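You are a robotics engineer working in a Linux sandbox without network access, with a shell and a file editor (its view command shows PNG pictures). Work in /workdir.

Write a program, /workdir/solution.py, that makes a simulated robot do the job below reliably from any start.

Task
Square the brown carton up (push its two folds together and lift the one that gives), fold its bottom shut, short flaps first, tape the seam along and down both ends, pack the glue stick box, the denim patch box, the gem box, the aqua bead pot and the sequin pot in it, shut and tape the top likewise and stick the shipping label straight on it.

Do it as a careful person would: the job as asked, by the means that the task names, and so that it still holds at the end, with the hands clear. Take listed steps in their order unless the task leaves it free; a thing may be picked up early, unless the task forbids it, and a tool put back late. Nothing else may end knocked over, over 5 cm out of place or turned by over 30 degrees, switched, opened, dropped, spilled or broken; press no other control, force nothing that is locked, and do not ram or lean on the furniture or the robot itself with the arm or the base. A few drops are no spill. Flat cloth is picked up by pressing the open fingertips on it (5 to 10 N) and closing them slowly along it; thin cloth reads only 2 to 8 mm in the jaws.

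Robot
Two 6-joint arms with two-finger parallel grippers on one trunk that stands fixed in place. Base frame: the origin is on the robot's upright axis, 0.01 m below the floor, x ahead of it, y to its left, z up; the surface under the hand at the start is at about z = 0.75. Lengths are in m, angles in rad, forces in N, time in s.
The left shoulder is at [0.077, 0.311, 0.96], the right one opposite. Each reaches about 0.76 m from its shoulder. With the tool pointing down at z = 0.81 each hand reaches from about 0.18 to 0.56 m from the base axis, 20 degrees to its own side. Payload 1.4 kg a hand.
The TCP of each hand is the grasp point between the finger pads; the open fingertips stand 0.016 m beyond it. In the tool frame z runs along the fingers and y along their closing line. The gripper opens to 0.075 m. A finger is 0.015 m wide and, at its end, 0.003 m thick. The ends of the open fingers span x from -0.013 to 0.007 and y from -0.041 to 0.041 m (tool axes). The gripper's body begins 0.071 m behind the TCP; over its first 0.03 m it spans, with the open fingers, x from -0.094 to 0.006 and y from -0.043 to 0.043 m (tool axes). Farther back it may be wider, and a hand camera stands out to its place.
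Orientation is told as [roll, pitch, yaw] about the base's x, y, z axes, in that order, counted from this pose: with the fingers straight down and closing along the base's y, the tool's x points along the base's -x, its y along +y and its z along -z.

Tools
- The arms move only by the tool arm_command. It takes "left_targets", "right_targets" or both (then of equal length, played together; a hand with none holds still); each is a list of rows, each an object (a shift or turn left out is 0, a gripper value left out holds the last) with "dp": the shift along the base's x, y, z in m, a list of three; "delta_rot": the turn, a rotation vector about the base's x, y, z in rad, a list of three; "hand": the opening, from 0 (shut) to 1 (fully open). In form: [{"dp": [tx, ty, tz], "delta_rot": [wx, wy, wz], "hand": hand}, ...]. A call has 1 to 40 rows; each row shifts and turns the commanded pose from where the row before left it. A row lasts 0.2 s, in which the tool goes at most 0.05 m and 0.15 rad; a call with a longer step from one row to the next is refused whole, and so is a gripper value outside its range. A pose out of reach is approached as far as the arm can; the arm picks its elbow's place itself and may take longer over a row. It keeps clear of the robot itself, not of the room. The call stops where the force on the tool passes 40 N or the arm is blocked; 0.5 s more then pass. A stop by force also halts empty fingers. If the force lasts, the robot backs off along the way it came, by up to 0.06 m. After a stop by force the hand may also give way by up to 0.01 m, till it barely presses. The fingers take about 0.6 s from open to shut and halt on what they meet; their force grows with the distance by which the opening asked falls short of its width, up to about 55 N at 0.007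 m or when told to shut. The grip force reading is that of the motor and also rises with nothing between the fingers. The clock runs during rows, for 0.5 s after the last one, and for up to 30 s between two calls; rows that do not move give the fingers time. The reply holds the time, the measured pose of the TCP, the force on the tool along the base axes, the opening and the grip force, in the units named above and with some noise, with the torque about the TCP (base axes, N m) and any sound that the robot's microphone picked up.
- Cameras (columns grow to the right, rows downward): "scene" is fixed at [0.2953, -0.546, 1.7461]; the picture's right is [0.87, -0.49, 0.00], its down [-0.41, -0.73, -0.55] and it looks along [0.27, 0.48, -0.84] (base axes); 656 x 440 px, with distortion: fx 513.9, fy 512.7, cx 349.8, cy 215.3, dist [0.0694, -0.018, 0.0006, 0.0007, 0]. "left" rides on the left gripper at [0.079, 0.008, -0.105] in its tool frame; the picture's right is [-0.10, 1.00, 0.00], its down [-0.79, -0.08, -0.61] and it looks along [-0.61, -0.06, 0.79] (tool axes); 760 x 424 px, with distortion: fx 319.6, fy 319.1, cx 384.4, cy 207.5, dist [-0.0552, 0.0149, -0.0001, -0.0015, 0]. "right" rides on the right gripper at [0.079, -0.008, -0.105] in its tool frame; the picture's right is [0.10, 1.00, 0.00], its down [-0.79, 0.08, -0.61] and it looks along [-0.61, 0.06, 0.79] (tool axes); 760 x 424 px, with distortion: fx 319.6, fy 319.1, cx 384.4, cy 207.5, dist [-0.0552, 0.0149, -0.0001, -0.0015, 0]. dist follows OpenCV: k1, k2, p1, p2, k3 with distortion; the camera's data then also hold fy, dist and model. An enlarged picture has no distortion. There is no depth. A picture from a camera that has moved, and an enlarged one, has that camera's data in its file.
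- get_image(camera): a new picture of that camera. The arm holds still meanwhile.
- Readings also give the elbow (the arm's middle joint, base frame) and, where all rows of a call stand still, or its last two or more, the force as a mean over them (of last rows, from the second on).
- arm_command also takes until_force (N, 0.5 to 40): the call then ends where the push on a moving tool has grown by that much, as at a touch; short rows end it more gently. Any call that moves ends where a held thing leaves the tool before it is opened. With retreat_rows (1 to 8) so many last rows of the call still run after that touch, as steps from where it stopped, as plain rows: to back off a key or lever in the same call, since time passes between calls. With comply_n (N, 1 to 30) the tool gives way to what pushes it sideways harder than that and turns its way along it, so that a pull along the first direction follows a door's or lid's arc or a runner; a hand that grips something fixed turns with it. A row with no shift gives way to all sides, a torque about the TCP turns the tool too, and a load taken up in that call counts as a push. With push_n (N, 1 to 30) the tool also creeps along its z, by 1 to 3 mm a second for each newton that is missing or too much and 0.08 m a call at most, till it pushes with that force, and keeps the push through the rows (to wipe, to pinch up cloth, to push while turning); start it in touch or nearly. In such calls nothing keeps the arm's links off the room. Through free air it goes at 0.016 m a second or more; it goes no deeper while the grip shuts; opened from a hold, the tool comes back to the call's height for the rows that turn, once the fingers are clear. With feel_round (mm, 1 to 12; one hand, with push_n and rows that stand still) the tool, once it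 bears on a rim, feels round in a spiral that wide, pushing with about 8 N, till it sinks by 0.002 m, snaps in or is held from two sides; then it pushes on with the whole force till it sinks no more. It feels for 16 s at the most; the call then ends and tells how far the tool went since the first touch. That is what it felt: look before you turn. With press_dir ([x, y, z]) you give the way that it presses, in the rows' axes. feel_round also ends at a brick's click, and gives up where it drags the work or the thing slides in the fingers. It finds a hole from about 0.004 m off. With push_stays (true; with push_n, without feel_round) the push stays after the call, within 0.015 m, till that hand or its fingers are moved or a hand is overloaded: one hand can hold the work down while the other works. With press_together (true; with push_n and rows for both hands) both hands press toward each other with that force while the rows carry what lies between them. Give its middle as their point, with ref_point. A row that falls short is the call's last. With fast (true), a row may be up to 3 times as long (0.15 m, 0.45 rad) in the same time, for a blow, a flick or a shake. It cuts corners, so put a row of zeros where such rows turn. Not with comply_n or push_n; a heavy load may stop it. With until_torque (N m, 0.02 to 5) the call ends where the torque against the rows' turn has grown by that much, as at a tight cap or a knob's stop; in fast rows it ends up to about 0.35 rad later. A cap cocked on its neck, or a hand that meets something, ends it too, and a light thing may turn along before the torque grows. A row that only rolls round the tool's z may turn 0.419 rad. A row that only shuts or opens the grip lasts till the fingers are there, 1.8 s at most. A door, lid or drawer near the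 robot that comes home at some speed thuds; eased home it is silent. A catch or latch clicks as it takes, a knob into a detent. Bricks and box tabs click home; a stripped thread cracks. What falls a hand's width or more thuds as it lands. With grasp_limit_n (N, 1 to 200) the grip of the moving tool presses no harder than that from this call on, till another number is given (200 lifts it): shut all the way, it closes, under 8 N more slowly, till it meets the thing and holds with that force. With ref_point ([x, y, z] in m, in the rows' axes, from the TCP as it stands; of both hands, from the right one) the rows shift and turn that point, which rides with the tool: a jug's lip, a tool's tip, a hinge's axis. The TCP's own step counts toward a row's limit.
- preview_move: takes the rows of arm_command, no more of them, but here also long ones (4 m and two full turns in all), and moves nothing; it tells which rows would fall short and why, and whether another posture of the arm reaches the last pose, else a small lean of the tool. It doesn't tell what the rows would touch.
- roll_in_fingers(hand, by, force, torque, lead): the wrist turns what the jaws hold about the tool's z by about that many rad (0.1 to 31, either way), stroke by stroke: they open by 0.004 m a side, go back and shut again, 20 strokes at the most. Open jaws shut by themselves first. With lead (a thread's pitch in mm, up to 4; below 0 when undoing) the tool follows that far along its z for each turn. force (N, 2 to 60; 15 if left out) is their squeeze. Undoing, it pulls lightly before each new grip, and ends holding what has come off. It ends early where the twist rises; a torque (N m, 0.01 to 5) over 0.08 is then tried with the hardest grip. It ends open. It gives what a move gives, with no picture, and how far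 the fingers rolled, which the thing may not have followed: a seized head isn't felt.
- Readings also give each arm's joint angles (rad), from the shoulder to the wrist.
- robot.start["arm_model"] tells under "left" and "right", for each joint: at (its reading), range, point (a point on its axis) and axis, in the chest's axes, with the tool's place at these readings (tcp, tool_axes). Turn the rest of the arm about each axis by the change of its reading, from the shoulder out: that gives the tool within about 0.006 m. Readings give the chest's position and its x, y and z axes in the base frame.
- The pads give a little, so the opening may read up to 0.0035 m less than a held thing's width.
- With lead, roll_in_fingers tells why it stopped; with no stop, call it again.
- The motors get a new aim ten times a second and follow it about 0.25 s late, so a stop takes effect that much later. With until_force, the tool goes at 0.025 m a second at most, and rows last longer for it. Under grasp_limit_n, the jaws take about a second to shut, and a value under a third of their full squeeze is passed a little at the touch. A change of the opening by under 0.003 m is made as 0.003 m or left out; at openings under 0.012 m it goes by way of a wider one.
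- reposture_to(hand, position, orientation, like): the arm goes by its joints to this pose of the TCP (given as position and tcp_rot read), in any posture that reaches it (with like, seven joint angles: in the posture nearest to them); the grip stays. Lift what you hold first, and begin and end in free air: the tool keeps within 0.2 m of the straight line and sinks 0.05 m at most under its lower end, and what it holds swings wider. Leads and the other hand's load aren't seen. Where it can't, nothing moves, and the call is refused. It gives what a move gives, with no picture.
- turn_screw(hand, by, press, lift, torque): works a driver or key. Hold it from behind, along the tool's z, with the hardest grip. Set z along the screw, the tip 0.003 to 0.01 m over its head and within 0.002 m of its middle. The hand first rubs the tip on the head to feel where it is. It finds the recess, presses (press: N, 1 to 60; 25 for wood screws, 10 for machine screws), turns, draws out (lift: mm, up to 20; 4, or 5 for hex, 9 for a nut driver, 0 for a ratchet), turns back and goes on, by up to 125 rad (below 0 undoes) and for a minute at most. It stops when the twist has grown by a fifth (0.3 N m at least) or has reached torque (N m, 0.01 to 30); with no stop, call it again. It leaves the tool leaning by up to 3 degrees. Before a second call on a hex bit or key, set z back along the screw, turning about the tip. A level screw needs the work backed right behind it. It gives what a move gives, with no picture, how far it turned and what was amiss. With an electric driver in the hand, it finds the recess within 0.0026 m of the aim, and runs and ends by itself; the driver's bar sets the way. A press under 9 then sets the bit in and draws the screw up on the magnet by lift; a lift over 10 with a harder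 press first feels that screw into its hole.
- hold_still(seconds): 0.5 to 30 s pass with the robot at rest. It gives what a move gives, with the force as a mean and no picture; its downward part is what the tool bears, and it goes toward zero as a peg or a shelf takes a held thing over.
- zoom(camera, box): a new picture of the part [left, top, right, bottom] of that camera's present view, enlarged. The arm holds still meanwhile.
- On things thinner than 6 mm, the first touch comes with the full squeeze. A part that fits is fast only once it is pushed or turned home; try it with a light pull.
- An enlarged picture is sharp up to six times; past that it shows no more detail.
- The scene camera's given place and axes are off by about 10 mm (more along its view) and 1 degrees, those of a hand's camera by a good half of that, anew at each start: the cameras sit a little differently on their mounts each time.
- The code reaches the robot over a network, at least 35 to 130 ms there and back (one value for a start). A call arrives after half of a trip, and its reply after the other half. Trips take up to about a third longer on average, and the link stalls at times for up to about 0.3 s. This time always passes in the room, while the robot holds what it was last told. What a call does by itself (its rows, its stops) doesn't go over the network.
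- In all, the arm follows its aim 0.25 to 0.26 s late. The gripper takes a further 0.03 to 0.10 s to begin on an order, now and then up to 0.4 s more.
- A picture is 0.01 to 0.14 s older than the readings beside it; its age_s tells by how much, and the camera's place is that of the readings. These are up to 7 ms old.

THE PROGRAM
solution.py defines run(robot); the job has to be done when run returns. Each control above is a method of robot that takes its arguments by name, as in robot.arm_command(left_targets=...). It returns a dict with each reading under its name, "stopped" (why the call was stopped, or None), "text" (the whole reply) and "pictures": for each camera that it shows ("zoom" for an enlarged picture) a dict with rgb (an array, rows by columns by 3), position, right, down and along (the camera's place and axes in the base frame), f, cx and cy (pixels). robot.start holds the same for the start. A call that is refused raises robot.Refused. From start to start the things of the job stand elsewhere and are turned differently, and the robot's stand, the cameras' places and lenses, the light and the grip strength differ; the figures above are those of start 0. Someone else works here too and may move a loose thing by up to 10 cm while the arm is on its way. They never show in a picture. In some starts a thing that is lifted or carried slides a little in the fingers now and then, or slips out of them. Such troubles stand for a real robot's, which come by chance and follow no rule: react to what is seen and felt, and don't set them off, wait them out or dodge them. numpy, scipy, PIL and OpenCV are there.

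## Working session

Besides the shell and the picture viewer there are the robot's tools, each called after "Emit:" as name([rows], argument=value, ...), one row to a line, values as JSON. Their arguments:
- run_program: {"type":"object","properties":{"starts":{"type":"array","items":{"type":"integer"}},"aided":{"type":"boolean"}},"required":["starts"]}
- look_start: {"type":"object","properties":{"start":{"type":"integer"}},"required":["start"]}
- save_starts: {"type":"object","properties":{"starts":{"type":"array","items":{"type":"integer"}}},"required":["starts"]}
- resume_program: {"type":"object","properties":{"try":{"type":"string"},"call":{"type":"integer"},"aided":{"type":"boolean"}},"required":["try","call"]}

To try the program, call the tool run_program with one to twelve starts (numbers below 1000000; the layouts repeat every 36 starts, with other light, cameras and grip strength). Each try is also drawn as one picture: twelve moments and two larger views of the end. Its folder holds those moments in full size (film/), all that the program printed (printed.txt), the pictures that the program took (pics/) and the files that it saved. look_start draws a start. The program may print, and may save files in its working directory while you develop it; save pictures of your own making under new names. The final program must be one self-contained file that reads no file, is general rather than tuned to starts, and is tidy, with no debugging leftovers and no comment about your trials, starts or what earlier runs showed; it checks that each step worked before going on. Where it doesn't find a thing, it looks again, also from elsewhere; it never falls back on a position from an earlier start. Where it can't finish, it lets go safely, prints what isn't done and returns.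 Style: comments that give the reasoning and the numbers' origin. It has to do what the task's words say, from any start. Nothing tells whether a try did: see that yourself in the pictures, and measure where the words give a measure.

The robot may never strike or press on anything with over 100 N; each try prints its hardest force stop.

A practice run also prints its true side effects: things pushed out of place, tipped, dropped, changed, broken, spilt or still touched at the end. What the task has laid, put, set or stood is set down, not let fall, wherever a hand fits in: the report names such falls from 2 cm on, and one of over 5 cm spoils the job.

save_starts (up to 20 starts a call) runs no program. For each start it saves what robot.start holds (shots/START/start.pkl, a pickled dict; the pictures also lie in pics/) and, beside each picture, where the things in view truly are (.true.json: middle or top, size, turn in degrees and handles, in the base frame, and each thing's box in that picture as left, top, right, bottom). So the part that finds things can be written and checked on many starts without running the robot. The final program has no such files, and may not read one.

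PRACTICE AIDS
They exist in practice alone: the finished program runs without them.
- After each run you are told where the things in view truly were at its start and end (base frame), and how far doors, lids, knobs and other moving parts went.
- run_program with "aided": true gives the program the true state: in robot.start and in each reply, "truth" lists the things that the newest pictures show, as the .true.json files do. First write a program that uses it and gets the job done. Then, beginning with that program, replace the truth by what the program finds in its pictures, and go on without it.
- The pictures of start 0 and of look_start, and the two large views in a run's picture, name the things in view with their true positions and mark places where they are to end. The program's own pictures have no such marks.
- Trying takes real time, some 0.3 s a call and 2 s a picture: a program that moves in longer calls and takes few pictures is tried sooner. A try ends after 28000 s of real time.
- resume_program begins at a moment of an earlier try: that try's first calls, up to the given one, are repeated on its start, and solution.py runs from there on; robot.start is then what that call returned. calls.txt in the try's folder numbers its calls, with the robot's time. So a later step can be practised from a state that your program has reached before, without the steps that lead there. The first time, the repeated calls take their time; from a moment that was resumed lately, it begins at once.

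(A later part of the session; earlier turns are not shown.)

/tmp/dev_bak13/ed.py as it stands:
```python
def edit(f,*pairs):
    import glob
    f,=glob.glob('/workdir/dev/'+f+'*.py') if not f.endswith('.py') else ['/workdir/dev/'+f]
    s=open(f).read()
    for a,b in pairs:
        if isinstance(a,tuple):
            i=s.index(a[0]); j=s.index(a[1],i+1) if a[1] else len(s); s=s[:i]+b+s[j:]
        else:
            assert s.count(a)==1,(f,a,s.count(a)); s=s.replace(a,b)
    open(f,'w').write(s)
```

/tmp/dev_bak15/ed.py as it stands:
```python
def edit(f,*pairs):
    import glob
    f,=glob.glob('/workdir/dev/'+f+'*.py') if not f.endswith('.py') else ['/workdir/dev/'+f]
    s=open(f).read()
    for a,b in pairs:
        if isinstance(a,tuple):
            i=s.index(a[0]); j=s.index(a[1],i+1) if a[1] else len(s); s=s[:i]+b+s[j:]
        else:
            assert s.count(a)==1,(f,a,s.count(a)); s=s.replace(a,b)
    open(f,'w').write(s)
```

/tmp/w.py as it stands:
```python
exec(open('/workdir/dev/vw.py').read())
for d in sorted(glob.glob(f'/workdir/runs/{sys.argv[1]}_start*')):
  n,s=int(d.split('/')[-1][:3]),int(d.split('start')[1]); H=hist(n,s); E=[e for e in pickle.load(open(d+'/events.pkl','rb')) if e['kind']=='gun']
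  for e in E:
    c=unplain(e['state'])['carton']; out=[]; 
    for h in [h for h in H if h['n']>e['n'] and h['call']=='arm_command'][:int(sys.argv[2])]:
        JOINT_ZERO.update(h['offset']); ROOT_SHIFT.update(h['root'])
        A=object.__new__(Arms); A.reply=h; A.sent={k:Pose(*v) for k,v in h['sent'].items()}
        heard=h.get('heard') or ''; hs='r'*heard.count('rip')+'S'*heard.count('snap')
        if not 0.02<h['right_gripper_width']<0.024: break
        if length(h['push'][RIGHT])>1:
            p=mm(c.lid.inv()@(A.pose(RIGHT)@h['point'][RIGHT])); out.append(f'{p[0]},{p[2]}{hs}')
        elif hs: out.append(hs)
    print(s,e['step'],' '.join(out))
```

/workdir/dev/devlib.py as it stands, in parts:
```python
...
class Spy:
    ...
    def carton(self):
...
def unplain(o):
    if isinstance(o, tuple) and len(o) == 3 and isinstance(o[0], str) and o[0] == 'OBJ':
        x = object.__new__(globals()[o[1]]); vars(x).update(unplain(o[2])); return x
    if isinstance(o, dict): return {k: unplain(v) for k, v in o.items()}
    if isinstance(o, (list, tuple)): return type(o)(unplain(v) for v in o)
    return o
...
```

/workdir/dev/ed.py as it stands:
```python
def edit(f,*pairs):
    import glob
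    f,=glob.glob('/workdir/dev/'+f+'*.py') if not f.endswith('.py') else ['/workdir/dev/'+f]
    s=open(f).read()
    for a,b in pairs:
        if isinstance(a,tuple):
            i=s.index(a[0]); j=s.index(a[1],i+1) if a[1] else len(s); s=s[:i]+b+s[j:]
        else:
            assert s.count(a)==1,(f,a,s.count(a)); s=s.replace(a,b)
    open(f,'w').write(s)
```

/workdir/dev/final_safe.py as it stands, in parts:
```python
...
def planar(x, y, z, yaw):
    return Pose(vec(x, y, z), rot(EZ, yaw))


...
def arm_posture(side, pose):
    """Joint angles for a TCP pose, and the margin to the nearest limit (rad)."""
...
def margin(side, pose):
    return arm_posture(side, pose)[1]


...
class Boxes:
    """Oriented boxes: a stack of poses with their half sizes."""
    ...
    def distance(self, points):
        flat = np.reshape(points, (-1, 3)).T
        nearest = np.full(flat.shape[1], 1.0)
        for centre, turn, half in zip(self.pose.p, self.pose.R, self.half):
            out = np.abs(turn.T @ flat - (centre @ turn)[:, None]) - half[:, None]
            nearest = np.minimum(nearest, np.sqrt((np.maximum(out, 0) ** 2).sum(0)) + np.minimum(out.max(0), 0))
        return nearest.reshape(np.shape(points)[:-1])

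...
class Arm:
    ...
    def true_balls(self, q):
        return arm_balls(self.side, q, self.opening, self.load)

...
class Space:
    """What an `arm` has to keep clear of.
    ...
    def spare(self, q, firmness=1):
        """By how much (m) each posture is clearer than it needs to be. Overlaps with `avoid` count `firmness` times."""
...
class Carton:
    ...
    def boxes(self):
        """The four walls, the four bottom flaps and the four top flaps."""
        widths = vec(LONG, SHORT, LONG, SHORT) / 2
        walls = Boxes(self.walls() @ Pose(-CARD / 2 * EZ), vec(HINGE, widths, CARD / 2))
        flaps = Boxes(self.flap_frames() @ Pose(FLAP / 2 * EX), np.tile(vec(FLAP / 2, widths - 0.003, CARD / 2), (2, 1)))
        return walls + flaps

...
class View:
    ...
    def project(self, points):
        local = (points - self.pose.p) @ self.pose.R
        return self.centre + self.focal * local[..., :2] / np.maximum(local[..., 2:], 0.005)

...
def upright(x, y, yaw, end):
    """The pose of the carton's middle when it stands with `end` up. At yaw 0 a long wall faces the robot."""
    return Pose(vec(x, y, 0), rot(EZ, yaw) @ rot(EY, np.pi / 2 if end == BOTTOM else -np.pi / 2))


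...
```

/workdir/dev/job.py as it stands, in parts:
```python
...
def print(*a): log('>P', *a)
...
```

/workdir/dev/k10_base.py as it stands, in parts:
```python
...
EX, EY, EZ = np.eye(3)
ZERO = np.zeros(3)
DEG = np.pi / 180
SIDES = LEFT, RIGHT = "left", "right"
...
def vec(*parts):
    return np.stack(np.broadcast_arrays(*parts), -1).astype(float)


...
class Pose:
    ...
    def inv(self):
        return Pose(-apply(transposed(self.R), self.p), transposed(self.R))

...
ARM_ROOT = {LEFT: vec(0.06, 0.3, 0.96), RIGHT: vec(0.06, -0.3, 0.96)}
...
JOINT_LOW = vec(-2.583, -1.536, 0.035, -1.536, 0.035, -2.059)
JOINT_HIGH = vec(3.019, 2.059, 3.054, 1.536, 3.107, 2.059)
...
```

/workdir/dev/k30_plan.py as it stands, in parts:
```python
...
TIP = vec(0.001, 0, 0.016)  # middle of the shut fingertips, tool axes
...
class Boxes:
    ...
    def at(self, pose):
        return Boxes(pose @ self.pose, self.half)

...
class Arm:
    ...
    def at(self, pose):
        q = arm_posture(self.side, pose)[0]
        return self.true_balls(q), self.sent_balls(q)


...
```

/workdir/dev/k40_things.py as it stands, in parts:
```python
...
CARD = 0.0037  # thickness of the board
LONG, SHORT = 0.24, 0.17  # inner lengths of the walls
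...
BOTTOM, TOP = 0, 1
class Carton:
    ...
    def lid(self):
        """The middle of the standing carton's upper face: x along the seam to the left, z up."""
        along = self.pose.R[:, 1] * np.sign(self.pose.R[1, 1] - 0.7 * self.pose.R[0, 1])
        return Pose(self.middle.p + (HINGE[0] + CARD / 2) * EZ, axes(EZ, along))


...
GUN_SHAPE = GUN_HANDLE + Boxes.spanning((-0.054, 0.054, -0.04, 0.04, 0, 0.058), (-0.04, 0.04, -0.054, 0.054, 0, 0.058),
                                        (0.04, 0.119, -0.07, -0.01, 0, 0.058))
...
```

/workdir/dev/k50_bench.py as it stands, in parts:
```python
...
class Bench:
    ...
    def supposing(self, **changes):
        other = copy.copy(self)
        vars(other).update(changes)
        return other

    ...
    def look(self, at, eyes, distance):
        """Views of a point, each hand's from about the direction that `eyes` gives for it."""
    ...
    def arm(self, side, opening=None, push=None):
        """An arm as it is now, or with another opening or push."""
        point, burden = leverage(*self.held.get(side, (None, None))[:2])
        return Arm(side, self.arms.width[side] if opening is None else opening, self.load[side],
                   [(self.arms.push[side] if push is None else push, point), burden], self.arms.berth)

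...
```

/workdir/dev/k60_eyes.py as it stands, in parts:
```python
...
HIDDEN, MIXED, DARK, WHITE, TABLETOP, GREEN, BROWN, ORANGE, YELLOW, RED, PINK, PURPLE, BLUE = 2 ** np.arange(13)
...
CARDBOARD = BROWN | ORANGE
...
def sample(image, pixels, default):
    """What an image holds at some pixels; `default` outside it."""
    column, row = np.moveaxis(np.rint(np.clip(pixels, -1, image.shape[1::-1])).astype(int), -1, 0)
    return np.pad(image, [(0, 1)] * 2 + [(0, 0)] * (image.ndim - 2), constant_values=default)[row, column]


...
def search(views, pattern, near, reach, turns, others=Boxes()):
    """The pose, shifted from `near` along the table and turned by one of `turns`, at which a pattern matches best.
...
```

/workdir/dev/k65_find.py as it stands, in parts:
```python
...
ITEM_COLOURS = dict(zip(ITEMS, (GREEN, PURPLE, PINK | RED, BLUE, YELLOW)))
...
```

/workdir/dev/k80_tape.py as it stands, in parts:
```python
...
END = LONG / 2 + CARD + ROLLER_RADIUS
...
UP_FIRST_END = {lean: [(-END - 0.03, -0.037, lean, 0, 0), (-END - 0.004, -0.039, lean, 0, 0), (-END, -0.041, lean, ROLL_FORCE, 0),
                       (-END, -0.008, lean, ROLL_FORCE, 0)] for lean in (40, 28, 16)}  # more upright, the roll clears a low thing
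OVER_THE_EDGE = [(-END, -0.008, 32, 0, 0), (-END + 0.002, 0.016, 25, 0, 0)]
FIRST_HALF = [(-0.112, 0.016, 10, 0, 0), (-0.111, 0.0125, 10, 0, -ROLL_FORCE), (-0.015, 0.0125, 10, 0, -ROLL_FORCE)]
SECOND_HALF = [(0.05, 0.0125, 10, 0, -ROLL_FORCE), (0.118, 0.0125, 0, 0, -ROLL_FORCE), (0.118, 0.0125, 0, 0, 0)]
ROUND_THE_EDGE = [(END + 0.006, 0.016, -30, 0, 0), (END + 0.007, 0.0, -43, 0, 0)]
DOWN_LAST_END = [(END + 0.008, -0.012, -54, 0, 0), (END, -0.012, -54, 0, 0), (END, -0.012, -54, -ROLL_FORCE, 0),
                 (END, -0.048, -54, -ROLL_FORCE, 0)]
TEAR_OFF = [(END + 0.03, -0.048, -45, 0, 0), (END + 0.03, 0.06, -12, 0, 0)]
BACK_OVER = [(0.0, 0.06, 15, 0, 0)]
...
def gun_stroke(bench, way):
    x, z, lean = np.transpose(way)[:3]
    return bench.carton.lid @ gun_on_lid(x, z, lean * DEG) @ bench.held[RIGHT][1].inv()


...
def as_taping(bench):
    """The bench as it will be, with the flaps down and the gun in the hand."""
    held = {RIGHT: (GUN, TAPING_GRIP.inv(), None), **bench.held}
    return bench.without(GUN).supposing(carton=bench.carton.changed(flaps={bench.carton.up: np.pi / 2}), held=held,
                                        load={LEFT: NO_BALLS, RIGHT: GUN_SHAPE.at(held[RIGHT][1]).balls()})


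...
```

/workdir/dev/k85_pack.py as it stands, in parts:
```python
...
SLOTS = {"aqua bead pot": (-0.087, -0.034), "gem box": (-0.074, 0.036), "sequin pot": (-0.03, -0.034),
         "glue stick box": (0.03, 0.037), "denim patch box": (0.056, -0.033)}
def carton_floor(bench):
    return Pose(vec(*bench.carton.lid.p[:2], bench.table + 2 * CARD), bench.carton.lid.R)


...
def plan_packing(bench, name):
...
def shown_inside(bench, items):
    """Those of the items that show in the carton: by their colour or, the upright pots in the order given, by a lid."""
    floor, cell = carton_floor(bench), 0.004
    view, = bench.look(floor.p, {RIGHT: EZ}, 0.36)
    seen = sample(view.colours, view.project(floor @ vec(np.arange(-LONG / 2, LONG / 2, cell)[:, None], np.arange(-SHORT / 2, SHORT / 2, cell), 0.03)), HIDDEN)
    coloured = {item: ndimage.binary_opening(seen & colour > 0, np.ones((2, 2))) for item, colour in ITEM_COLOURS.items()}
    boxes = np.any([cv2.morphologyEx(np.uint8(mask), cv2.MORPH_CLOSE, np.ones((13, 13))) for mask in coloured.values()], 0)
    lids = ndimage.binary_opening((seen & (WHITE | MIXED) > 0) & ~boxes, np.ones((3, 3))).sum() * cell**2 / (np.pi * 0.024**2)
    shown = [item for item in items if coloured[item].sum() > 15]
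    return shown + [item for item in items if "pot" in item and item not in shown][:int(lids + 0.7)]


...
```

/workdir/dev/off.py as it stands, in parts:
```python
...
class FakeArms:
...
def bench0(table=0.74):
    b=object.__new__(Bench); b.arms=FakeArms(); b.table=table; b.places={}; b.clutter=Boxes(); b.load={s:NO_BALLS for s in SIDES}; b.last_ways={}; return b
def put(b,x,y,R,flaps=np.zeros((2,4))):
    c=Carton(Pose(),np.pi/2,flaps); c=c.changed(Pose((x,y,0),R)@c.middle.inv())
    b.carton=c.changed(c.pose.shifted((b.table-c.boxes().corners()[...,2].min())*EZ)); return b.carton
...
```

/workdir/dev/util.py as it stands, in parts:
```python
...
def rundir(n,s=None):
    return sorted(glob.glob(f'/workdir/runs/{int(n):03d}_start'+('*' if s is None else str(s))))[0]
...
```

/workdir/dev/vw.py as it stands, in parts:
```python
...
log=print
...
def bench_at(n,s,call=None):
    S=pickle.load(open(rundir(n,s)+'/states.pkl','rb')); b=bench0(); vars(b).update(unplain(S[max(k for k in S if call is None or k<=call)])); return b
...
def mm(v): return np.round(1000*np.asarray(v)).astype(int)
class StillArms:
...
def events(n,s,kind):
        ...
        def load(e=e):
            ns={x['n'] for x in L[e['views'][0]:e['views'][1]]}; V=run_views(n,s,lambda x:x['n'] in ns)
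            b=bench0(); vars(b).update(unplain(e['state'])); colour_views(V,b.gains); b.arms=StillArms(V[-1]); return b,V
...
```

```bash
cd /workdir && for r in 072_start57 069_start40 067_start21 067_start4 072_start56 072_start66; do echo "== $r"; sed -n '/> STEP 7/,/> STEP 8/p' runs/$r/log.txt | grep -E '^[->] (pack|fetch|carry|slide|bend|turn)|^> #[0-9]* C' | sed -E 's/ up1 c[0-9]* 90,90,90,90//; s/\| seen.*//; s/> #[0-9]* //; s/ r-?[0-9]+ c.*//; s/ the / /' | tr '\n' ';' | cut -c1-900; echo; done; sed -n '/^def bring_carton/,/^def roll_over/p' dev/k70_carton.py | head -60
```

```text
== 072_start57
- carry carton 0.8;C (0.429,-0.103,14) 1,-0,1,0 | moved d[ 9 -3  1];- bend a flap 0.1;C (0.429,-0.100,14) 1,-25,1,-24 | moved d[-1  5  1];- pack gem box 0.6;C (0.425,-0.101,14) 1,-25,1,-24 | moved d[-7 -2  1];- pack aqua bead pot 1.7;C (0.425,-0.101,14) 1,-25,1,-24 | moved d[-2  1  1];> pack sequin pot 5.5;C (0.425,-0.101,14) 1,-25,1,-24 | moved d[-2  1  1];> pack denim patch box 6.9;> pack denim patch box 6.9;C (0.412,-0.066,6) -2,-25,1,-58 | moved d[-15  36   1];- pack glue stick box 0.7;- pack glue stick box 0.7;C (0.412,-0.066,6) -2,-25,1,-58 | moved d[-2  0  1];

== 069_start40
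- carry carton 2.5;C (0.425,-0.071,48) 1,0,1,0 | moved d[5 9 5];- carry carton 1.9;C (0.415,-0.086,48) -1,0,1,0 | moved d[-5 -6  1];- bend a flap 0.5;C (0.410,-0.083,48) -1,-25,1,-26 | moved d[-5  4  1];- pack gem box 0.8;C (0.409,-0.084,48) -1,-25,1,-26 | moved d[-2 -2  1];- pack aqua bead pot 0.9;C (0.413,-0.080,48) -1,-25,1,-26 | moved d[2 3 1];- pack sequin pot 1.4;C (0.414,-0.078,48) -1,-25,1,-26 | moved d[0 2 1];> pack denim patch box 6.2;> pack denim patch box 6.4;> pack denim patch box 6.6;C (0.371,-0.036,46) -1,-25,-2,-25 | moved d[-45  42   1];- pack glue stick box 0.9;- pack glue stick box 0.8;C (0.370,-0.036,47) -1,-25,-1,-25 | moved d[-3 -1  1];

== 067_start21
- carry carton 0.9;C (0.423,-0.094,12) up1 c89 90,90,90,93 2,0,1,1 | moved d[3 6 0];- bend a flap 0.1;C (0.422,-0.091,12) up1 c89 90,90,90,93 1,-25,1,-24 | moved d[-2  6  0];- pack gem box 0.9;C (0.422,-0.091,12) up1 c89 90,90,90,93 1,-25,1,-24 | moved d[-3  0  0];- pack aqua bead pot 1.5;C (0.422,-0.091,12) up1 c89 90,90,90,93 1,-25,1,-24 | moved d[-2  1  0];- pack sequin pot 2.8;C (0.422,-0.091,12) up1 c89 90,90,90,93 1,-25,1,-24 | moved d[-1  2  0];> pack glue stick box 7.2;> pack glue stick box 7.2;C (0.420,-0.091,12) 1,-25,1,-24 | moved d[-4  1  0];> pack denim patch box 7.4;> pack denim patch box 7.4;C (0.410,-0.044,6) -2,-25,1,-39 | moved d[-12  49   0];

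== 067_start4
- carry carton 2.5;C (0.430,-0.069,49) 1,1,1,-0 | moved d[10 11  4];- bend a flap 1.3;C (0.441,-0.066,54) 1,1,1,0 | moved d[7 2 4];- bend a flap 1.3;C (0.441,-0.066,54) 1,1,1,0 | moved d[-6 -2  4];- bend a flap 2.0;C (0.459,-0.092,50) 1,-28,1,-20 | moved d[ 11 -26   0];- pack gem box 0.9;C (0.457,-0.095,50) 1,-28,1,-20 | moved d[-3 -4  0];> pack denim patch box 6.9;> pack denim patch box 7.4;> pack denim patch box 7.2;C (0.440,-0.082,45) 1,-28,-1,-20 | moved d[-18  12   0];- pack aqua bead pot 1.4;- pack aqua bead pot 1.4;C (0.441,-0.082,45) 1,-28,-1,-20 | moved d[1 0 0];> pack sequin pot 9.6;> pack sequin pot 9.6;C (0.450,-0.079,46) 1,-28,-2,-20 | moved d[7 3 0];> pack glue stick box 8.9;> pack glue stick box 8.9;C (0.388,-0.050,47) 1,-28,-1,-20 | moved d[-63  28   0];

== 072_start56
- carry carton 0.7;C (0.452,-0.062,29) upNone c88 90,90,90,92 0,-0,1,0 | moved d[ 0 -1  0];- carry carton 0.7;C (0.452,-0.062,29) upNone c88 90,90,90,92 0,-0,1,0 | moved d[ 0 -1  0];- carry carton 0.7;C (0.427,0.001,39) 1,-0,1,0 | moved d[7 1 0];- bend a flap 0.3;C (0.427,0.001,40) 1,-25,1,-25 | moved d[0 1 0];- pack glue stick box 0.5;C (0.426,0.001,40) 1,-25,1,-25 | moved d[-2 -1  0];- pack denim patch box 1.0;C (0.426,0.001,40) 1,-25,1,-25 | moved d[0 0 0];- pack gem box 1.1;C (0.424,-0.002,39) 1,-25,1,-25 | moved d[-2 -3  0];- pack sequin pot 1.2;- pack sequin pot 0.4;C (0.424,-0.002,39) 1,-25,1,-25 | moved d[0 0 0];- pack aqua bead pot 2.4;C (0.424,-0.002,39) 1,-25,1,-25 | moved d[0 0 0];

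== 072_start66
- carry carton 0.7;C (0.443,-0.093,25) upNone c92 90,90,90,93 1,0,-1,0 | moved d[-2  1  0];- carry carton 0.7;C (0.443,-0.093,25) upNone c92 90,90,90,93 1,0,-4,0 | moved d[-2 -1  0];- carry carton 0.7;C (0.381,-0.040,34) up1 c92 90,90,90,91 1,0,1,0 | moved d[1 0 1];- carry carton 0.1;C (0.376,-0.038,33) up1 c92 90,90,90,91 1,0,1,1 | moved d[-4  2  1];- carry carton 0.1;C (0.378,-0.040,33) up1 c92 90,90,90,91 1,0,1,1 | moved d[-2  0  1];- bend a flap 0.1;C (0.378,-0.040,33) up1 c92 90,90,90,91 1,0,1,1 | moved d[-1  0  1];- bend a flap 0.1;C (0.377,-0.041,33) up1 c92 90,90,90,91 1,-25,1,-25 | moved d[-3 -1  1];- pack sequin pot 0.3;C (0.377,-0.041,33) up1 c92 90,90,90,91 1,-25,1,-25 | moved d[-1  0  1];- pack glue stick box 0.4;C (0.375,-0.043,33) 1,-25,1,-25 | moved d[-3 -2  1];- pack gem box 0.9;C (0.374,-0.044,33) 1,-25,1,-25 | moved d[-2 -1  1];- pack denim patch box 0.9;C (0.374,-0.04

def bring_carton(bench, end, rate, wish):
    """Get the carton to where the work ahead can be done: carried by a flap with `end` up, or if that is None, slid as it is."""
    if end is not None and bench.carton.flaps[end].min() > 25 * DEG:
        end = None
    if end not in (None, bench.carton.up) and rate_standing_up(bench, end) > 3:
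        bring_carton(bench, None, lambda there: rate_standing_up(there, end), lambda x, y, yaw: ((x - 0.46) / 0.06) ** 2 + ((y + 0.04) / 0.1) ** 2 + ((yaw - 21) / 20) ** 2)
    middle = bench.carton.middle
    posture = Pose(R=rot(EZ, np.arctan(middle.R[0, 1] / middle.R[1, 1])) @ middle.R) if end is None else upright(0, 0, 0, end)
    site, score, cramped = choose_site(bench, posture, rate, wish)
    # What the wrist can't do in one go is done by way of another pose, the less readily the more often.
    for detour in (1.5, 3, 6, 12, None):
        if end in (None, bench.carton.up) and rate(bench) + footing(bench, bench.carton.middle.p) < score + footing(bench, site.p) + (detour or 12) ** 0.7:
            return
        require(detour, "the carton can't be brought to where the hands reach it")
        if end is None:
            slide_carton(bench, [(site, 0), (bench.carton.middle.toward(site, 0.5), detour + cramped)])
        else:
            carry_by_flap(bench, [(site.turned(turn * EZ).shifted(shift), 0.3 * abs(wrap(turn, np.pi)) + (detour + cramped) * (abs(wrap(turn, np.pi)) + length(shift) > 0.01))
                                  for turn in np.arange(0, 360, 30) * DEG for shift in (ZERO, 0.05 * EX, -0.05 * EY)], end)


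def plan_roll(bench, wall, shift, turn):
    """Scored plan for rolling the upturned carton onto a long `wall`, to end shifted and turned about the vertical."""
    carton, start = bench.carton, bench.carton.middle
    way_round = 1 if wall == BACK_WALL else -1
    shape, axis = carton.boxes().at(start.inv()), start.R[:, 1] * way_round
    edge, hinge = vec(HINGE[0] + FLAP, 0, way_round * (SHORT / 2 + CARD)), vec(-0.022, 0, -way_round * 0.06)
    end = carton.put(start.turned(axis * np.pi / 2).turned(turn * EZ).shifted(shift), bench.table).middle
    # Held there, it hangs tipped by some 30 degrees. Once it is well past the dead point of 43, its edge slides back.
    early = end.shifted(-0.055 * end.R[:, 0])
    landing = early.turned(np.outer(vec(-60, -40, -19) * DEG, rot(EZ, turn) @ axis), early @ edge)
    hanging = start.turned(30 * DEG * axis, start @ hinge)
    hanging = hanging.shifted((bench.table + 0.025 - (hanging @ edge)[2]) * EZ)
    way = stacked([start, start, hanging, landing[0].shifted(0.025 * EZ), *landing, end, end])
    cost = (crowding(bench, way[2:, None] @ shape.balls()[:, :3], 0.025).max() + footing(bench, early @ edge + 0.05 * EX)
            + footing(bench, end.p) + turn**2)
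    gaps = np.r_[0.035, np.zeros(len(way) - 2), 0.035]
    turned = rot(EZ, turn * (np.arange(len(way)) > 2) * vec(0, 0.5, 1)[:, None, None]) @ ATTITUDES[:, None]
    turned = turned.reshape(-1, len(way), 3, 3)
    options, inward = {}, {}
    for side, short in carton.left_to_right(SHORT_WALLS).items():
        out = 1 if short == LEFT_WALL else -1
        inward[side] = -out * way.R[..., 1]
        tips = Pose(way @ (hinge + out * vec(0, LONG / 2 + CARD + gaps, 0)), turned)
        options[side] = tips @ Pose(-TIP), cost / 2 + 3 * (1 - dot(turned[..., 2], inward[side]).min(-1))
    pushes = {side: PINCH_FORCE * inward[side] * (gaps == 0)[:, None] for side in SIDES}
    score, plan = bench.weigh(options, dict.fromkeys(SIDES, 0), [shape.at(pose) for pose in way], pushes=pushes)
    lying = carton.put(end, bench.table)
    if score < HOPELESS:  # from there it has to be stood up by a flap
        score += min(rate_standing_up(bench.supposing(carton=lying), TOP), 3)
    return score, (plan, pushes, lying)


def roll_over(bench):
```

```bash
cd /workdir && sed -n '/    def weigh/,/    def choose/p' dev/k50_bench.py; sed -n '/^def choose_site/,/^def /p' dev/k70_carton.py; grep -n "^ITEM_SIZES" -A4 dev/k40_things.py
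```

```text
    def weigh(self, options, openings, cartons=None, touched=(CARTON,), alone=False, pushes=()):
        """Score and plan: the best stroke for each hand in `options` (strokes and their costs), the hands keeping clear of each other.

        `openings` and `pushes` hold for whole strokes or step by step. `cartons` lists the carton's boxes step by step, and
        `touched` names what the fingertips may meet. With `alone`, the other hand will be out of the way.
        """
        steps = next(iter(options.values()))[0].shape[1]
        work, avoid = self.slab() + self.things(touched), self.clutter + self.things(set(self.places) - set(touched))
        scenes = [(avoid, work + boxes) if CARTON in touched else (avoid + boxes, work) for boxes in cartons or [self.carton.boxes()] * steps]
        openings, pushes = {**self.arms.width, **openings}, {**self.arms.push, **dict(pushes)}
        arms = {side: [self.arm(side, *state) for state in zip(np.broadcast_to(openings[side], steps), np.broadcast_to(pushes[side], (steps, 3)))]
                for side in SIDES}

        def best(side, beside):
            others = [None] * steps if beside is None else map(Arm.at, arms[OTHER[side]], beside)
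            index, score = best_stroke([Space(arm, *scene, other) for arm, scene, other in zip(arms[side], scenes, others)], *options[side])
            return options[side][0][index], score

        plans = []
        for first in options:
            second = OTHER[first]
            stroke, score = best(first, None if alone or second in options else [self.arms.aim[second]] * steps)
            plans.append((score, {first: stroke}))
            if second in options:
                answer, more = best(second, stroke)
                plans[-1] = score + more, {first: stroke, second: answer}
        return min(plans, key=lambda scored: scored[0])

    def decide(self, what, plans):
        score, plan = min(plans, key=lambda scored: scored[0])
        if score >= HOPELESS:
            raise Failed(f"there is no way to {what}")
        return plan

    def choose(self, what, *args, **kwargs):
def choose_site(bench, posture, rate, wish):
    """The best place for the carton, its score and how cramped it is. `rate` scores the work there, and sites near `wish` are tried first."""
    x, y, yaw = grid(np.arange(0.34, 0.55, 0.02), np.arange(-0.24, 0.15, 0.02), np.arange(-27, 64, 5) * DEG)
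    sites = planar(x, y, 0, yaw)
    cramped = crowding(bench, sites[:, None] @ bench.carton.put(posture, bench.table).boxes().balls(0.03)[:, :3], 0.035)
    costs, best = wish(x, y, yaw / DEG) + cramped + footing(bench, sites.p), (HOPELESS, None)
    for _ in range(25):
        k = costs.argmin()
        if costs[k] + 2 > best[0]:
            break
        score = rate(bench.supposing(carton=bench.carton.put(sites[k] @ posture, bench.table)))
        best = min(best, (costs[k] + score, sites[k] @ posture, score, cramped[k]), key=lambda scored: scored[0])
        costs += min(score, 4) * np.exp(-(length(vec(x - x[k], y - y[k], 0.25 * (yaw - yaw[k]))) / 0.03) ** 2)
    require(best[1] is not None, "there is no room for the carton")
    return best[1:]


def wish_to_stay(bench):
110:ITEM_SIZES = {item + how: (x, z, y) if how == ON_ITS_SIDE else (x, y, z) for item, (x, y, z) in ITEMS.items() for how in WAYS_TO_LIE}
111-SHAPES = {GUN: GUN_SHAPE, FEEDER: FEEDER_SHAPE, BOARD: BOARD_SHAPE,
112-          **{name: Boxes.spanning((-x / 2, x / 2, -y / 2, y / 2, 0, z)) for name, (x, y, z) in ITEM_SIZES.items()}}
```

```bash
cd /workdir && sed -n '/^class Space/,/^def route/p' dev/k30_plan.py | head -90; grep -n "^ITEMS" -A2 dev/k40_things.py
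```

```text
class Space:
    """What an `arm` has to keep clear of.

    `avoid` is never to be touched. `work` may be touched by the fingertips and the load, and come the
    closer to the hand the nearer it is to the tips. `other` holds the other arm's balls, if it is near.
    """

    def __init__(self, arm, avoid, work=Boxes(), other=None):
        self.side, self.arm, self.avoid, self.work, self.other = arm.side, arm, avoid, work, other

    def spare(self, q, firmness=1):
        """By how much (m) each posture is clearer than it needs to be. Overlaps with `avoid` count `firmness` times."""
        (centres, radii), sent = self.arm.true_balls(q), self.arm.sent_balls(q)
        own = slice(AT_TIP, len(radii) - len(self.arm.load))
        from_tip = length(centres[..., own, :] - centres[..., :2, :].mean(-2, keepdims=True)) - self.arm.opening / 2
        gaps = (self.avoid + ROBOT_BODY).distance(centres) - radii
        spares = [np.minimum(gaps, firmness * gaps) - 0.012,
                  self.work.distance(centres[..., own, :]) - radii[own] - np.clip(0.15 * (from_tip - 0.06), -0.005, 0.012),
                  3 * (ROBOT_BODY.distance(sent[0]) - sent[1] - 0.013)]
        if self.other:
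            # The robot wants some 0.015 round the links, 0.03 to a finger, and each command leads by 0.006 for friction.
            thinner, thicker = np.sort(np.broadcast_arrays(sent[1][:, None], sent[1]), 0) - self.arm.berth
            wanted = 0.005 + (thicker > HAND_BALLS[:, 3].max()) * np.maximum(0.043 - thinner, 0.025)
            spares += [gaps_between((centres, radii), self.other[0]).min(-1) - 0.016,
                       2 * (gaps_between(sent, self.other[1]) - wanted).min(-1)]
        return np.min([spare.min(-1) for spare in spares], 0)

    def route(self, start, goal):
        """A clear way between two poses as a list of poses."""
        rng = np.random.default_rng(0)
        ends = np.clip(arm_posture(self.side, stacked([start, goal]))[0], JOINT_LOW, JOINT_HIGH)
        firmness = 6  # a finger that goes right through a flap overlaps it by a few millimetres only
        at_ends = np.minimum(self.spare(ends, firmness) - 0.002, 0.006)
        shares = np.linspace(0, 1, 37)[1:, None]
        shares -= 0.09 * np.sin(2 * np.pi * shares)  # closer together near the ends, where there is least room
        # Each way runs through two postures. The first ones tried are straight on, raised, and drawn in toward the shoulder.
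        both = stacked([start, goal])
        up, back = (values[:, None, None] for values in grid((0.03, 0.07, 0.12, 0.2), (0, 0.2, 0.4)))
        tries = np.concatenate([[np.linspace(*ends, 4)[1:3]], arm_posture(self.side, both.shifted(up * EZ + back * (ARM_ROOT[self.side] - both.p) * (1, 1, 0)))[0]])
        for attempt in range(20):
            tries = np.clip(tries, np.minimum(JOINT_LOW + (0.1, 0.1, 0.5, 0.1, 0.1, 0.1), ends.min(0)),
                            np.maximum(JOINT_HIGH - 0.1, ends.max(0)))
            legs = np.diff(np.insert(tries, (0, 2), ends, axis=1), axis=1)
            spans = length(legs * (2, 2, 1.5, 1, 1, 0.4))[:, None] + 1e-9
            q = ends[0] + np.clip((shares * spans.sum(-1, keepdims=True) - spans.cumsum(-1)) / spans + 1, 0, 1) @ legs
            poses = tool_pose(self.side, q)
            away = length(poses.p[..., None, :] - both.p)
            need = np.minimum((at_ends * np.exp(-(away / 0.05) ** 2 * (at_ends < 0)) + 0.15 * away).min(-1), 0.012)
            short = np.maximum(need - self.spare(q, firmness), 0)
            # The rows give poses, not joints, so the way must not need a second posture for any of them.
            short += 0.05 * (np.abs(arm_posture(self.side, poses)[0] - q).max(-1) > 0.01)
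            best = (300 * (short.max(1) + 3 * short.mean(1)) + spans.sum((1, 2))).argsort()[:4]
            if short[best[0]].max() < 0.002 and attempt != 1:
                break
            spread = rng.choice([0.05, 0.15, 0.4], (56, 1, 1))
            noise = rng.normal(size=(56, 2, 6)) * 0.7 + rng.normal(size=(56, 1, 6)) * 0.7
            tries = np.concatenate([tries[best], tries[np.repeat(best, (26, 10, 10, 10))] + spread * noise])
        if short[best[0]].max() > 0.014:
            raise Failed(f"the {self.side} hand has no clear way to {np.round(goal.p, 3)}")
        return list(poses[best[0]][:-1]) + [goal]


def best_stroke(spaces, strokes, cost):
    """Index and score of the best among strokes, a (candidates, steps) stack of TCP poses, with a space per step.

    To its `cost` is added: 0 if it is well within reach and clear, about 1 where it only just is, more beyond.
    """
    bound = np.broadcast_to(cost, len(strokes)).astype(float)
    room = np.full(len(strokes), np.inf)
    for step in range(len(spaces)):
        alive = np.flatnonzero((room > 0) & (bound < HOPELESS))
        room[alive] = np.minimum(room[alive], margin(spaces[0].side, strokes[alive, step]))
    bound += np.where(room > 0, excess(room, 0.25, -0.16), HOPELESS)
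    order, best = np.argsort(bound), (0, HOPELESS)
    steps = list(range(len(spaces)))
    for first in range(0, len(order), 150):
        batch = order[first:first + 150]
        if bound[batch[0]] >= best[1]:
            break
        score = bound[batch]
        for step in list(steps):
            space = spaces[step]
            spare = space.spare(arm_posture(space.side, strokes[batch, step])[0])
            score = np.maximum(score, bound[batch] + excess(spare, 0.008, -0.012))
            keep = score < best[1]
            batch, score = batch[keep], score[keep]
            if keep.mean() < 0.5:  # the step that rules out most is tried first from now on
                steps.insert(0, steps.pop(steps.index(step)))
            if not len(batch):
                break
105:ITEMS = {"aqua bead pot": (0.048, 0.048, 0.038), "sequin pot": (0.048, 0.048, 0.038), "gem box": (0.07, 0.046, 0.026),
106-         "denim patch box": (0.1, 0.052, 0.022), "glue stick box": (0.11, 0.042, 0.024)}
107-# An item that has slipped from the hand may lie in another way, which is then part of its name.
```

```bash
cd /workdir && cat > /tmp/p.py <<'EOF'
exec(open('/workdir/dev/vw.py').read())
import re
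for n,s in (('072',57),('069',40)):
    lg=open(rundir(n,s)+'/log.txt').read(); a,z=[int(re.search(rf'> STEP {k} #(\d+)',lg).group(1)) for k in (7,8)]
    b=bench_at(n,s,a); b.arms.push={k:ZERO for k in SIDES}; b.arms.berth=0; b.arms.point={k:TIP for k in SIDES}; b.arms.burden={k:(ZERO,ZERO) for k in SIDES}
    E=[e for e in pickle.load(open(rundir(n,s)+'/events.pkl','rb')) if e['kind']=='carton' and a<e['n']<z]
    b.carton=unplain(E[3]['got']); fl=carton_floor(b); print(n,s,mm(fl.p),'root',mm(fl.inv()@ARM_ROOT[LEFT]),'edge',mm(b.edge.p))
    name='denim patch box'
    for x,y in ((0.056,-0.033),(0.056,0.033),(0.04,-0.033),(0.02,-0.033)):
        SLOTS[name]=(x,y)
        for bb in (b.supposing(places={name: planar(0.42, 0.38, b.table + 0.05, np.pi / 2)}),):
            sc,(pl,)=plan_packing(bb,name); st=pl[LEFT]; sp=Space(bb.arm(LEFT,0.042,ZERO),Boxes(),bb.carton.boxes()); L=fl.inv()@st
            print(x,y,round(sc,1),'spare',mm(sp.spare(arm_posture(LEFT,st)[0]))[2:],'margin',np.round(margin(LEFT,st),2)[2:],'put',mm(L.p[-1]),np.round(L.R[-1,:,2],2))
EOF
python3 /tmp/p.py
```

```text
072 57 [ 427 -102  736] root [476 265 224] edge [255   0 729]
0.056 -0.033 6.9 spare [ 15  14 -14 -14] margin [0.74 0.55 1.03 1.06] put [ 68 -33  22] [-0.42 -0.13 -0.9 ]
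0.056 0.033 7.5 spare [ 15  14 -15 -14] margin [0.74 0.55 1.17 1.17] put [68 33 20] [-0.57  0.04 -0.82]
0.04 -0.033 6.1 spare [ 15  14 -13 -12] margin [0.74 0.55 1.22 1.24] put [ 64 -33  22] [-0.57 -0.11 -0.81]
0.02 -0.033 7.7 spare [ 15  14 -15 -15] margin [0.74 0.55 1.05 1.07] put [ 44 -33  20] [-0.57 -0.04 -0.82]
069 40 [411 -83 743] root [516 -53 217] edge [365   0 735]
0.056 -0.033 5.7 spare [ 16  14 -12 -13] margin [0.72 0.71 1.2  1.18] put [ 44 -33  20] [-0.57 -0.04 -0.82]
0.056 0.033 6.2 spare [ 16  14 -12 -13] margin [0.72 0.71 1.22 1.19] put [44 33 22] [-0.57  0.11 -0.81]
0.04 -0.033 6.2 spare [ 16  14 -13 -13] margin [0.72 0.56 1.07 1.19] put [ 76 -33  20] [-0.34 -0.05 -0.94]
0.02 -0.033 3.5 spare [16 14  3 -9] margin [0.72 0.56 0.28 0.36] put [-16 -33  20] [-0.26 -0.05 -0.96]
```

```bash
cd /workdir && python3 - <<'EOF'
exec(open('/workdir/dev/ed.py').read())
edit('k85',(("    floor, cell = carton_floor(bench), 0.004\n","    return shown + [item"),'''    floor, cell = carton_floor(bench), 0.002
    view, = bench.look(floor.p, {RIGHT: EZ}, 0.36)
    pixels = view.project(floor @ vec(np.arange(-LONG / 2, LONG / 2, cell)[:, None], np.arange(-SHORT / 2, SHORT / 2, cell), 0.03))
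    seen, light = sample(view.colours, pixels, HIDDEN), sample(view.rgb[..., 1], pixels, 0)
    seen[(seen == ORANGE) & (light > 1.6 * np.median(light[seen & CARDBOARD > 0]))] = YELLOW  # the walls' brown light tints it
    coloured = {item: ndimage.binary_opening(seen & colour > 0, np.ones((2, 2))) for item, colour in ITEM_COLOURS.items()}
    boxes = np.any([cv2.morphologyEx(np.uint8(mask), cv2.MORPH_CLOSE, np.ones((25, 25))) for mask in coloured.values()], 0)
    lids = ndimage.binary_opening((seen & (WHITE | MIXED) > 0) & ~boxes, np.ones((5, 5))).sum() * cell**2 / (np.pi * 0.024**2)
    shown = [item for item in items if coloured[item].sum() > 60]  # an eighth of a box's rim
'''))
EOF
sed -n '/^def shown_inside/,/^def take_stock/p' dev/k85_pack.py | tail -6; sed -n '/> STEP 10/,/> STEP 11/p' runs/072_start57/log.txt | grep -E '^[->]' | grep -v '^-   ' | sed -E 's/ up1 c[0-9]* 90,90,90,90//; s/\| moved.*\|/|/' | cut -c1-110 | head -40;  python3 /tmp/w.py 072 2>&1 | grep '^57\|^60 5' | cut -c1-200
```

```text
    lids = ndimage.binary_opening((seen & (WHITE | MIXED) > 0) & ~boxes, np.ones((5, 5))).sum() * cell**2 / (np.pi * 0.024**2)
    shown = [item for item in items if coloured[item].sum() > 60]  # an eighth of a box's rim
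    return shown + [item for item in items if "pot" in item and item not in shown][:int(lids + 0.7)]


def take_stock(bench):
> STEP 10 #775 t=1635
- take the tape gun 0.0
> #780 locate tape gun True [ 8  8 -1] 0
> #780 has_moved tape gun
- take the tape gun 0.0
- #784 locate tape gun True [-3 -1 -1] -1
> #784 has_moved tape gun
- take the tape gun 0.0
> tape the seam 3.2
> #800 gun roller [ 1  0 -8] handle err [ 4 -3 -6]
> steady the carton 40.1
>P While taping the top: there is no way to steady the carton.
> #835 C (0.430,-0.124,40) 90,90,90,90 | seen d[ 1  0 -1] r0 c-1 f0@3  
- take the tape gun 0.0
- #840 locate tape gun True [-2 -1 -1] -1
> #840 has_moved tape gun
- take the tape gun 0.0
- #844 locate tape gun True [-2 -1 -1] 0
> tape the seam 3.1
> #856 gun roller [  1   1 -14] handle err [ 5  1 -6]
> steady the carton 40.1
>P While taping the top: there is no way to steady the carton.
> #891 C (0.430,-0.124,40) 90,90,90,90 | seen d[ 2 -1  0] r1 c-1 f0@3  
- take the tape gun 0.0
- #896 locate tape gun True [-3 -1 -1] 0
> #896 has_moved tape gun
- take the tape gun 0.0
- #900 locate tape gun True [-2 -1 -1] 0
> tape the seam 3.2
> #914 gun roller [  1   1 -10] handle err [ 3  0 -6]
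> steady the carton 40.1
>P While taping the top: there is no way to steady the carton.
> #951 C (0.430,-0.124,40) 90,90,90,90 | seen d[1 0 0] r1 c-1 f0@3  
- take the tape gun 0.0
- #956 locate tape gun True [-2  0 -1] -1
> #956 has_moved tape gun
- take the tape gun 0.0
- #960 locate tape gun True [-2  0 -1] -1
> tape the seam 3.1
> #974 gun roller [2 1 2] handle err [ 7  2 -6]
```

```bash
cd /workdir && cat >> dev/vw.py <<'EOF'
def planning(b):
    b.arms=FakeArms(); b.arms.push={k:ZERO for k in SIDES}; b.arms.berth=0; b.arms.point={k:TIP for k in SIDES}; b.arms.burden={k:(ZERO,ZERO) for k in SIDES}; return b
def state_at(n,s,call):
    "bench as at the last event up to that call"
    e=[e for e in pickle.load(open(rundir(n,s)+'/events.pkl','rb')) if e['n']<=call][-1]; b=planning(bench0()); vars(b).update(unplain(e['state']))
    if e['kind']=='carton': b.carton=unplain(e['got'])
    return b
EOF
cat > /tmp/p.py <<'EOF'
exec(open('/workdir/dev/vw.py').read())
b=as_taping(state_at('072',57,835))
way=UP_FIRST_END[40]+OVER_THE_EDGE+FIRST_HALF+SECOND_HALF+ROUND_THE_EDGE+DOWN_LAST_END+TEAR_OFF+BACK_OVER
st=gun_stroke(b,way); print(np.round(margin(RIGHT,st),2)); k=margin(RIGHT,st).argmin(); print(way[k],np.round(arm_posture(RIGHT,st[k])[0],2),JOINT_LOW,JOINT_HIGH)
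print([round(p(b)[0],1) for p in (plan_first_end,plan_straddle,plan_pin)])
for x,y,yaw in ((0.43,-0.124,40),(0.445,-0.05,48),(0.44,-0.08,43),(0.40,-0.10,52),(0.48,-0.1,42),(0.42,-0.116,59)):
    b.carton=b.carton.put(upright(x,y,yaw*DEG,TOP),b.table); print(x,y,yaw,np.round(margin(RIGHT,gun_stroke(b,way)),2)[[0,3,11,12,13,14,17,18,19,20]])
EOF
python3 /tmp/p.py; W=170 dev/Q 72 57 815 826 | sed -E 's/ C\[.*//' | cut -c1-170
```

```text
[0.46 0.49 0.49 0.49 0.52 0.55 0.66 0.67 0.61 0.48 0.4  0.4  0.49 0.39 0.22 0.21 0.21 0.05 0.16 0.59 0.71]
(0.1362, -0.048, -54, -5.0, 0) [ 1.4   0.56  2.51 -1.49  2.28 -0.94] [-2.583 -1.536  0.035 -1.536  0.035 -2.059] [3.019 2.059 3.054 1.536 3.107 2.059]
[np.float64(0.8), np.float64(0.0), np.float64(2.5)]
0.43 -0.124 40 [0.46 0.49 0.4  0.48 0.39 0.21 0.04 0.15 0.58 0.71]
0.445 -0.05 48 [0.52 0.55 0.56 0.61 0.42 0.27 0.11 0.22 0.71 0.82]
0.44 -0.08 43 [0.51 0.55 0.5  0.59 0.42 0.27 0.11 0.21 0.68 0.79]
0.4 -0.1 52 [ 0.37  0.39  0.33  0.32  0.31  0.12 -0.1   0.05  0.47  0.69]
0.48 -0.1 42 [0.51 0.54 0.58 0.6  0.42 0.26 0.1  0.2  0.71 0.83]
0.42 -0.116 59 [ 0.28  0.3   0.35  0.2   0.13  0.03 -0.3  -0.08  0.41  0.51]
#815 | R[.386 -.06 1.034] e[2 -3 1] F[7 2 0] w22.0 I[.437, -.121, .74] y-50 bt=90 ft=90 lt=90 rt=90 !! heard: rip, rip, rip
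#816 | R[.387 -.06 1.034] e[3 -4 1] F[-1 -1 -8] w22.0
> steady the carton 4.1
>P While taping the top: there is no way to steady the carton.
#817 | L[.267 .458 1.018] e[-3 -2 -2] F[6 2 3] w74.9
#819 | R[.386 -.06 1.034] e[3 -3 1] F[0 -2 -7] w22.0
#821 | L[.267 .458 1.018] e[0 0 0] F[0 0 0] w74.9
#822 | L[.271 .46 1.019] e[1 0 -1] F[-2 -2 -4] w74.9
#823 | R[.387 -.06 1.09 ] e[1 -2 -9] F[1 0 -12] w22.0 I[.437, -.121, .741] y-50 bt=90 ft=90 lt=90 rt=90
#824 | R[.347 -.611 .786] e[-6 0 -5] F[0 0 0] w22.0 I[.437, -.121, .741] y-50 !! heard: snap
#825 | R[.339 -.62 .756] e[-14 -9 5] F[-1 1 3] w22.0
#826 | R[.339 -.62 .753] e[-14 -9 2] F[0 0 5] w22.0
```

```bash
cd /workdir && grep -n "GUN_SHAPE\b.*=\|ROLLER.*=\|GUN_HANDLE.*=" -A1 dev/k40_things.py | cut -c1-220; cat > /tmp/p.py <<'EOF'
exec(open('/workdir/dev/vw.py').read())
b=as_taping(state_at('072',57,835))
for lean in (-54,-50,-46,-42,-38,-30):
    st=gun_stroke(b,[(END,-0.048,lean,0,0)]); G=st[0]@b.held[RIGHT][1]
    edge=b.carton.lid@vec(LONG/2+CARD,np.linspace(-0.06,0.06,25),0)
    c,r=b.arm(RIGHT,0.022,ZERO).true_balls(arm_posture(RIGHT,st)[0]); k=len(r)-len(b.load[RIGHT])
    print(lean,np.round(margin(RIGHT,st),2),[int(mm(GUN_SHAPE[i:i+1].at(G).distance(edge).min())) for i in range(len(GUN_SHAPE.half))],mm((b.carton.boxes().distance(c[0,:k])-r[:k]).min()))
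EOF
python3 /tmp/p.py
```

```text
93:GUN_HANDLE = Boxes.spanning((-0.188, -0.06, -0.038, -0.016, 0.015, 0.044))
94:GUN_SHAPE = GUN_HANDLE + Boxes.spanning((-0.054, 0.054, -0.04, 0.04, 0, 0.058), (-0.04, 0.04, -0.054, 0.054, 0, 0.058),
95-                                        (0.04, 0.119, -0.07, -0.01, 0, 0.058))
96:ROLLER, ROLLER_RADIUS = vec(0.106, -0.057, 0.029), 0.0125
97-GUN_WEIGHT, GUN_CENTRE = 3.7, vec(-0.01, -0.012, 0.025)
-54 [0.05] [148, 34, 48, -1] 66
-50 [0.08] [145, 31, 45, -2] 63
-46 [0.11] [142, 28, 42, -4] 60
-42 [0.14] [139, 25, 39, -6] 57
-38 [0.18] [136, 22, 36, -8] 54
-30 [0.24] [131, 17, 31, -12] 48
```

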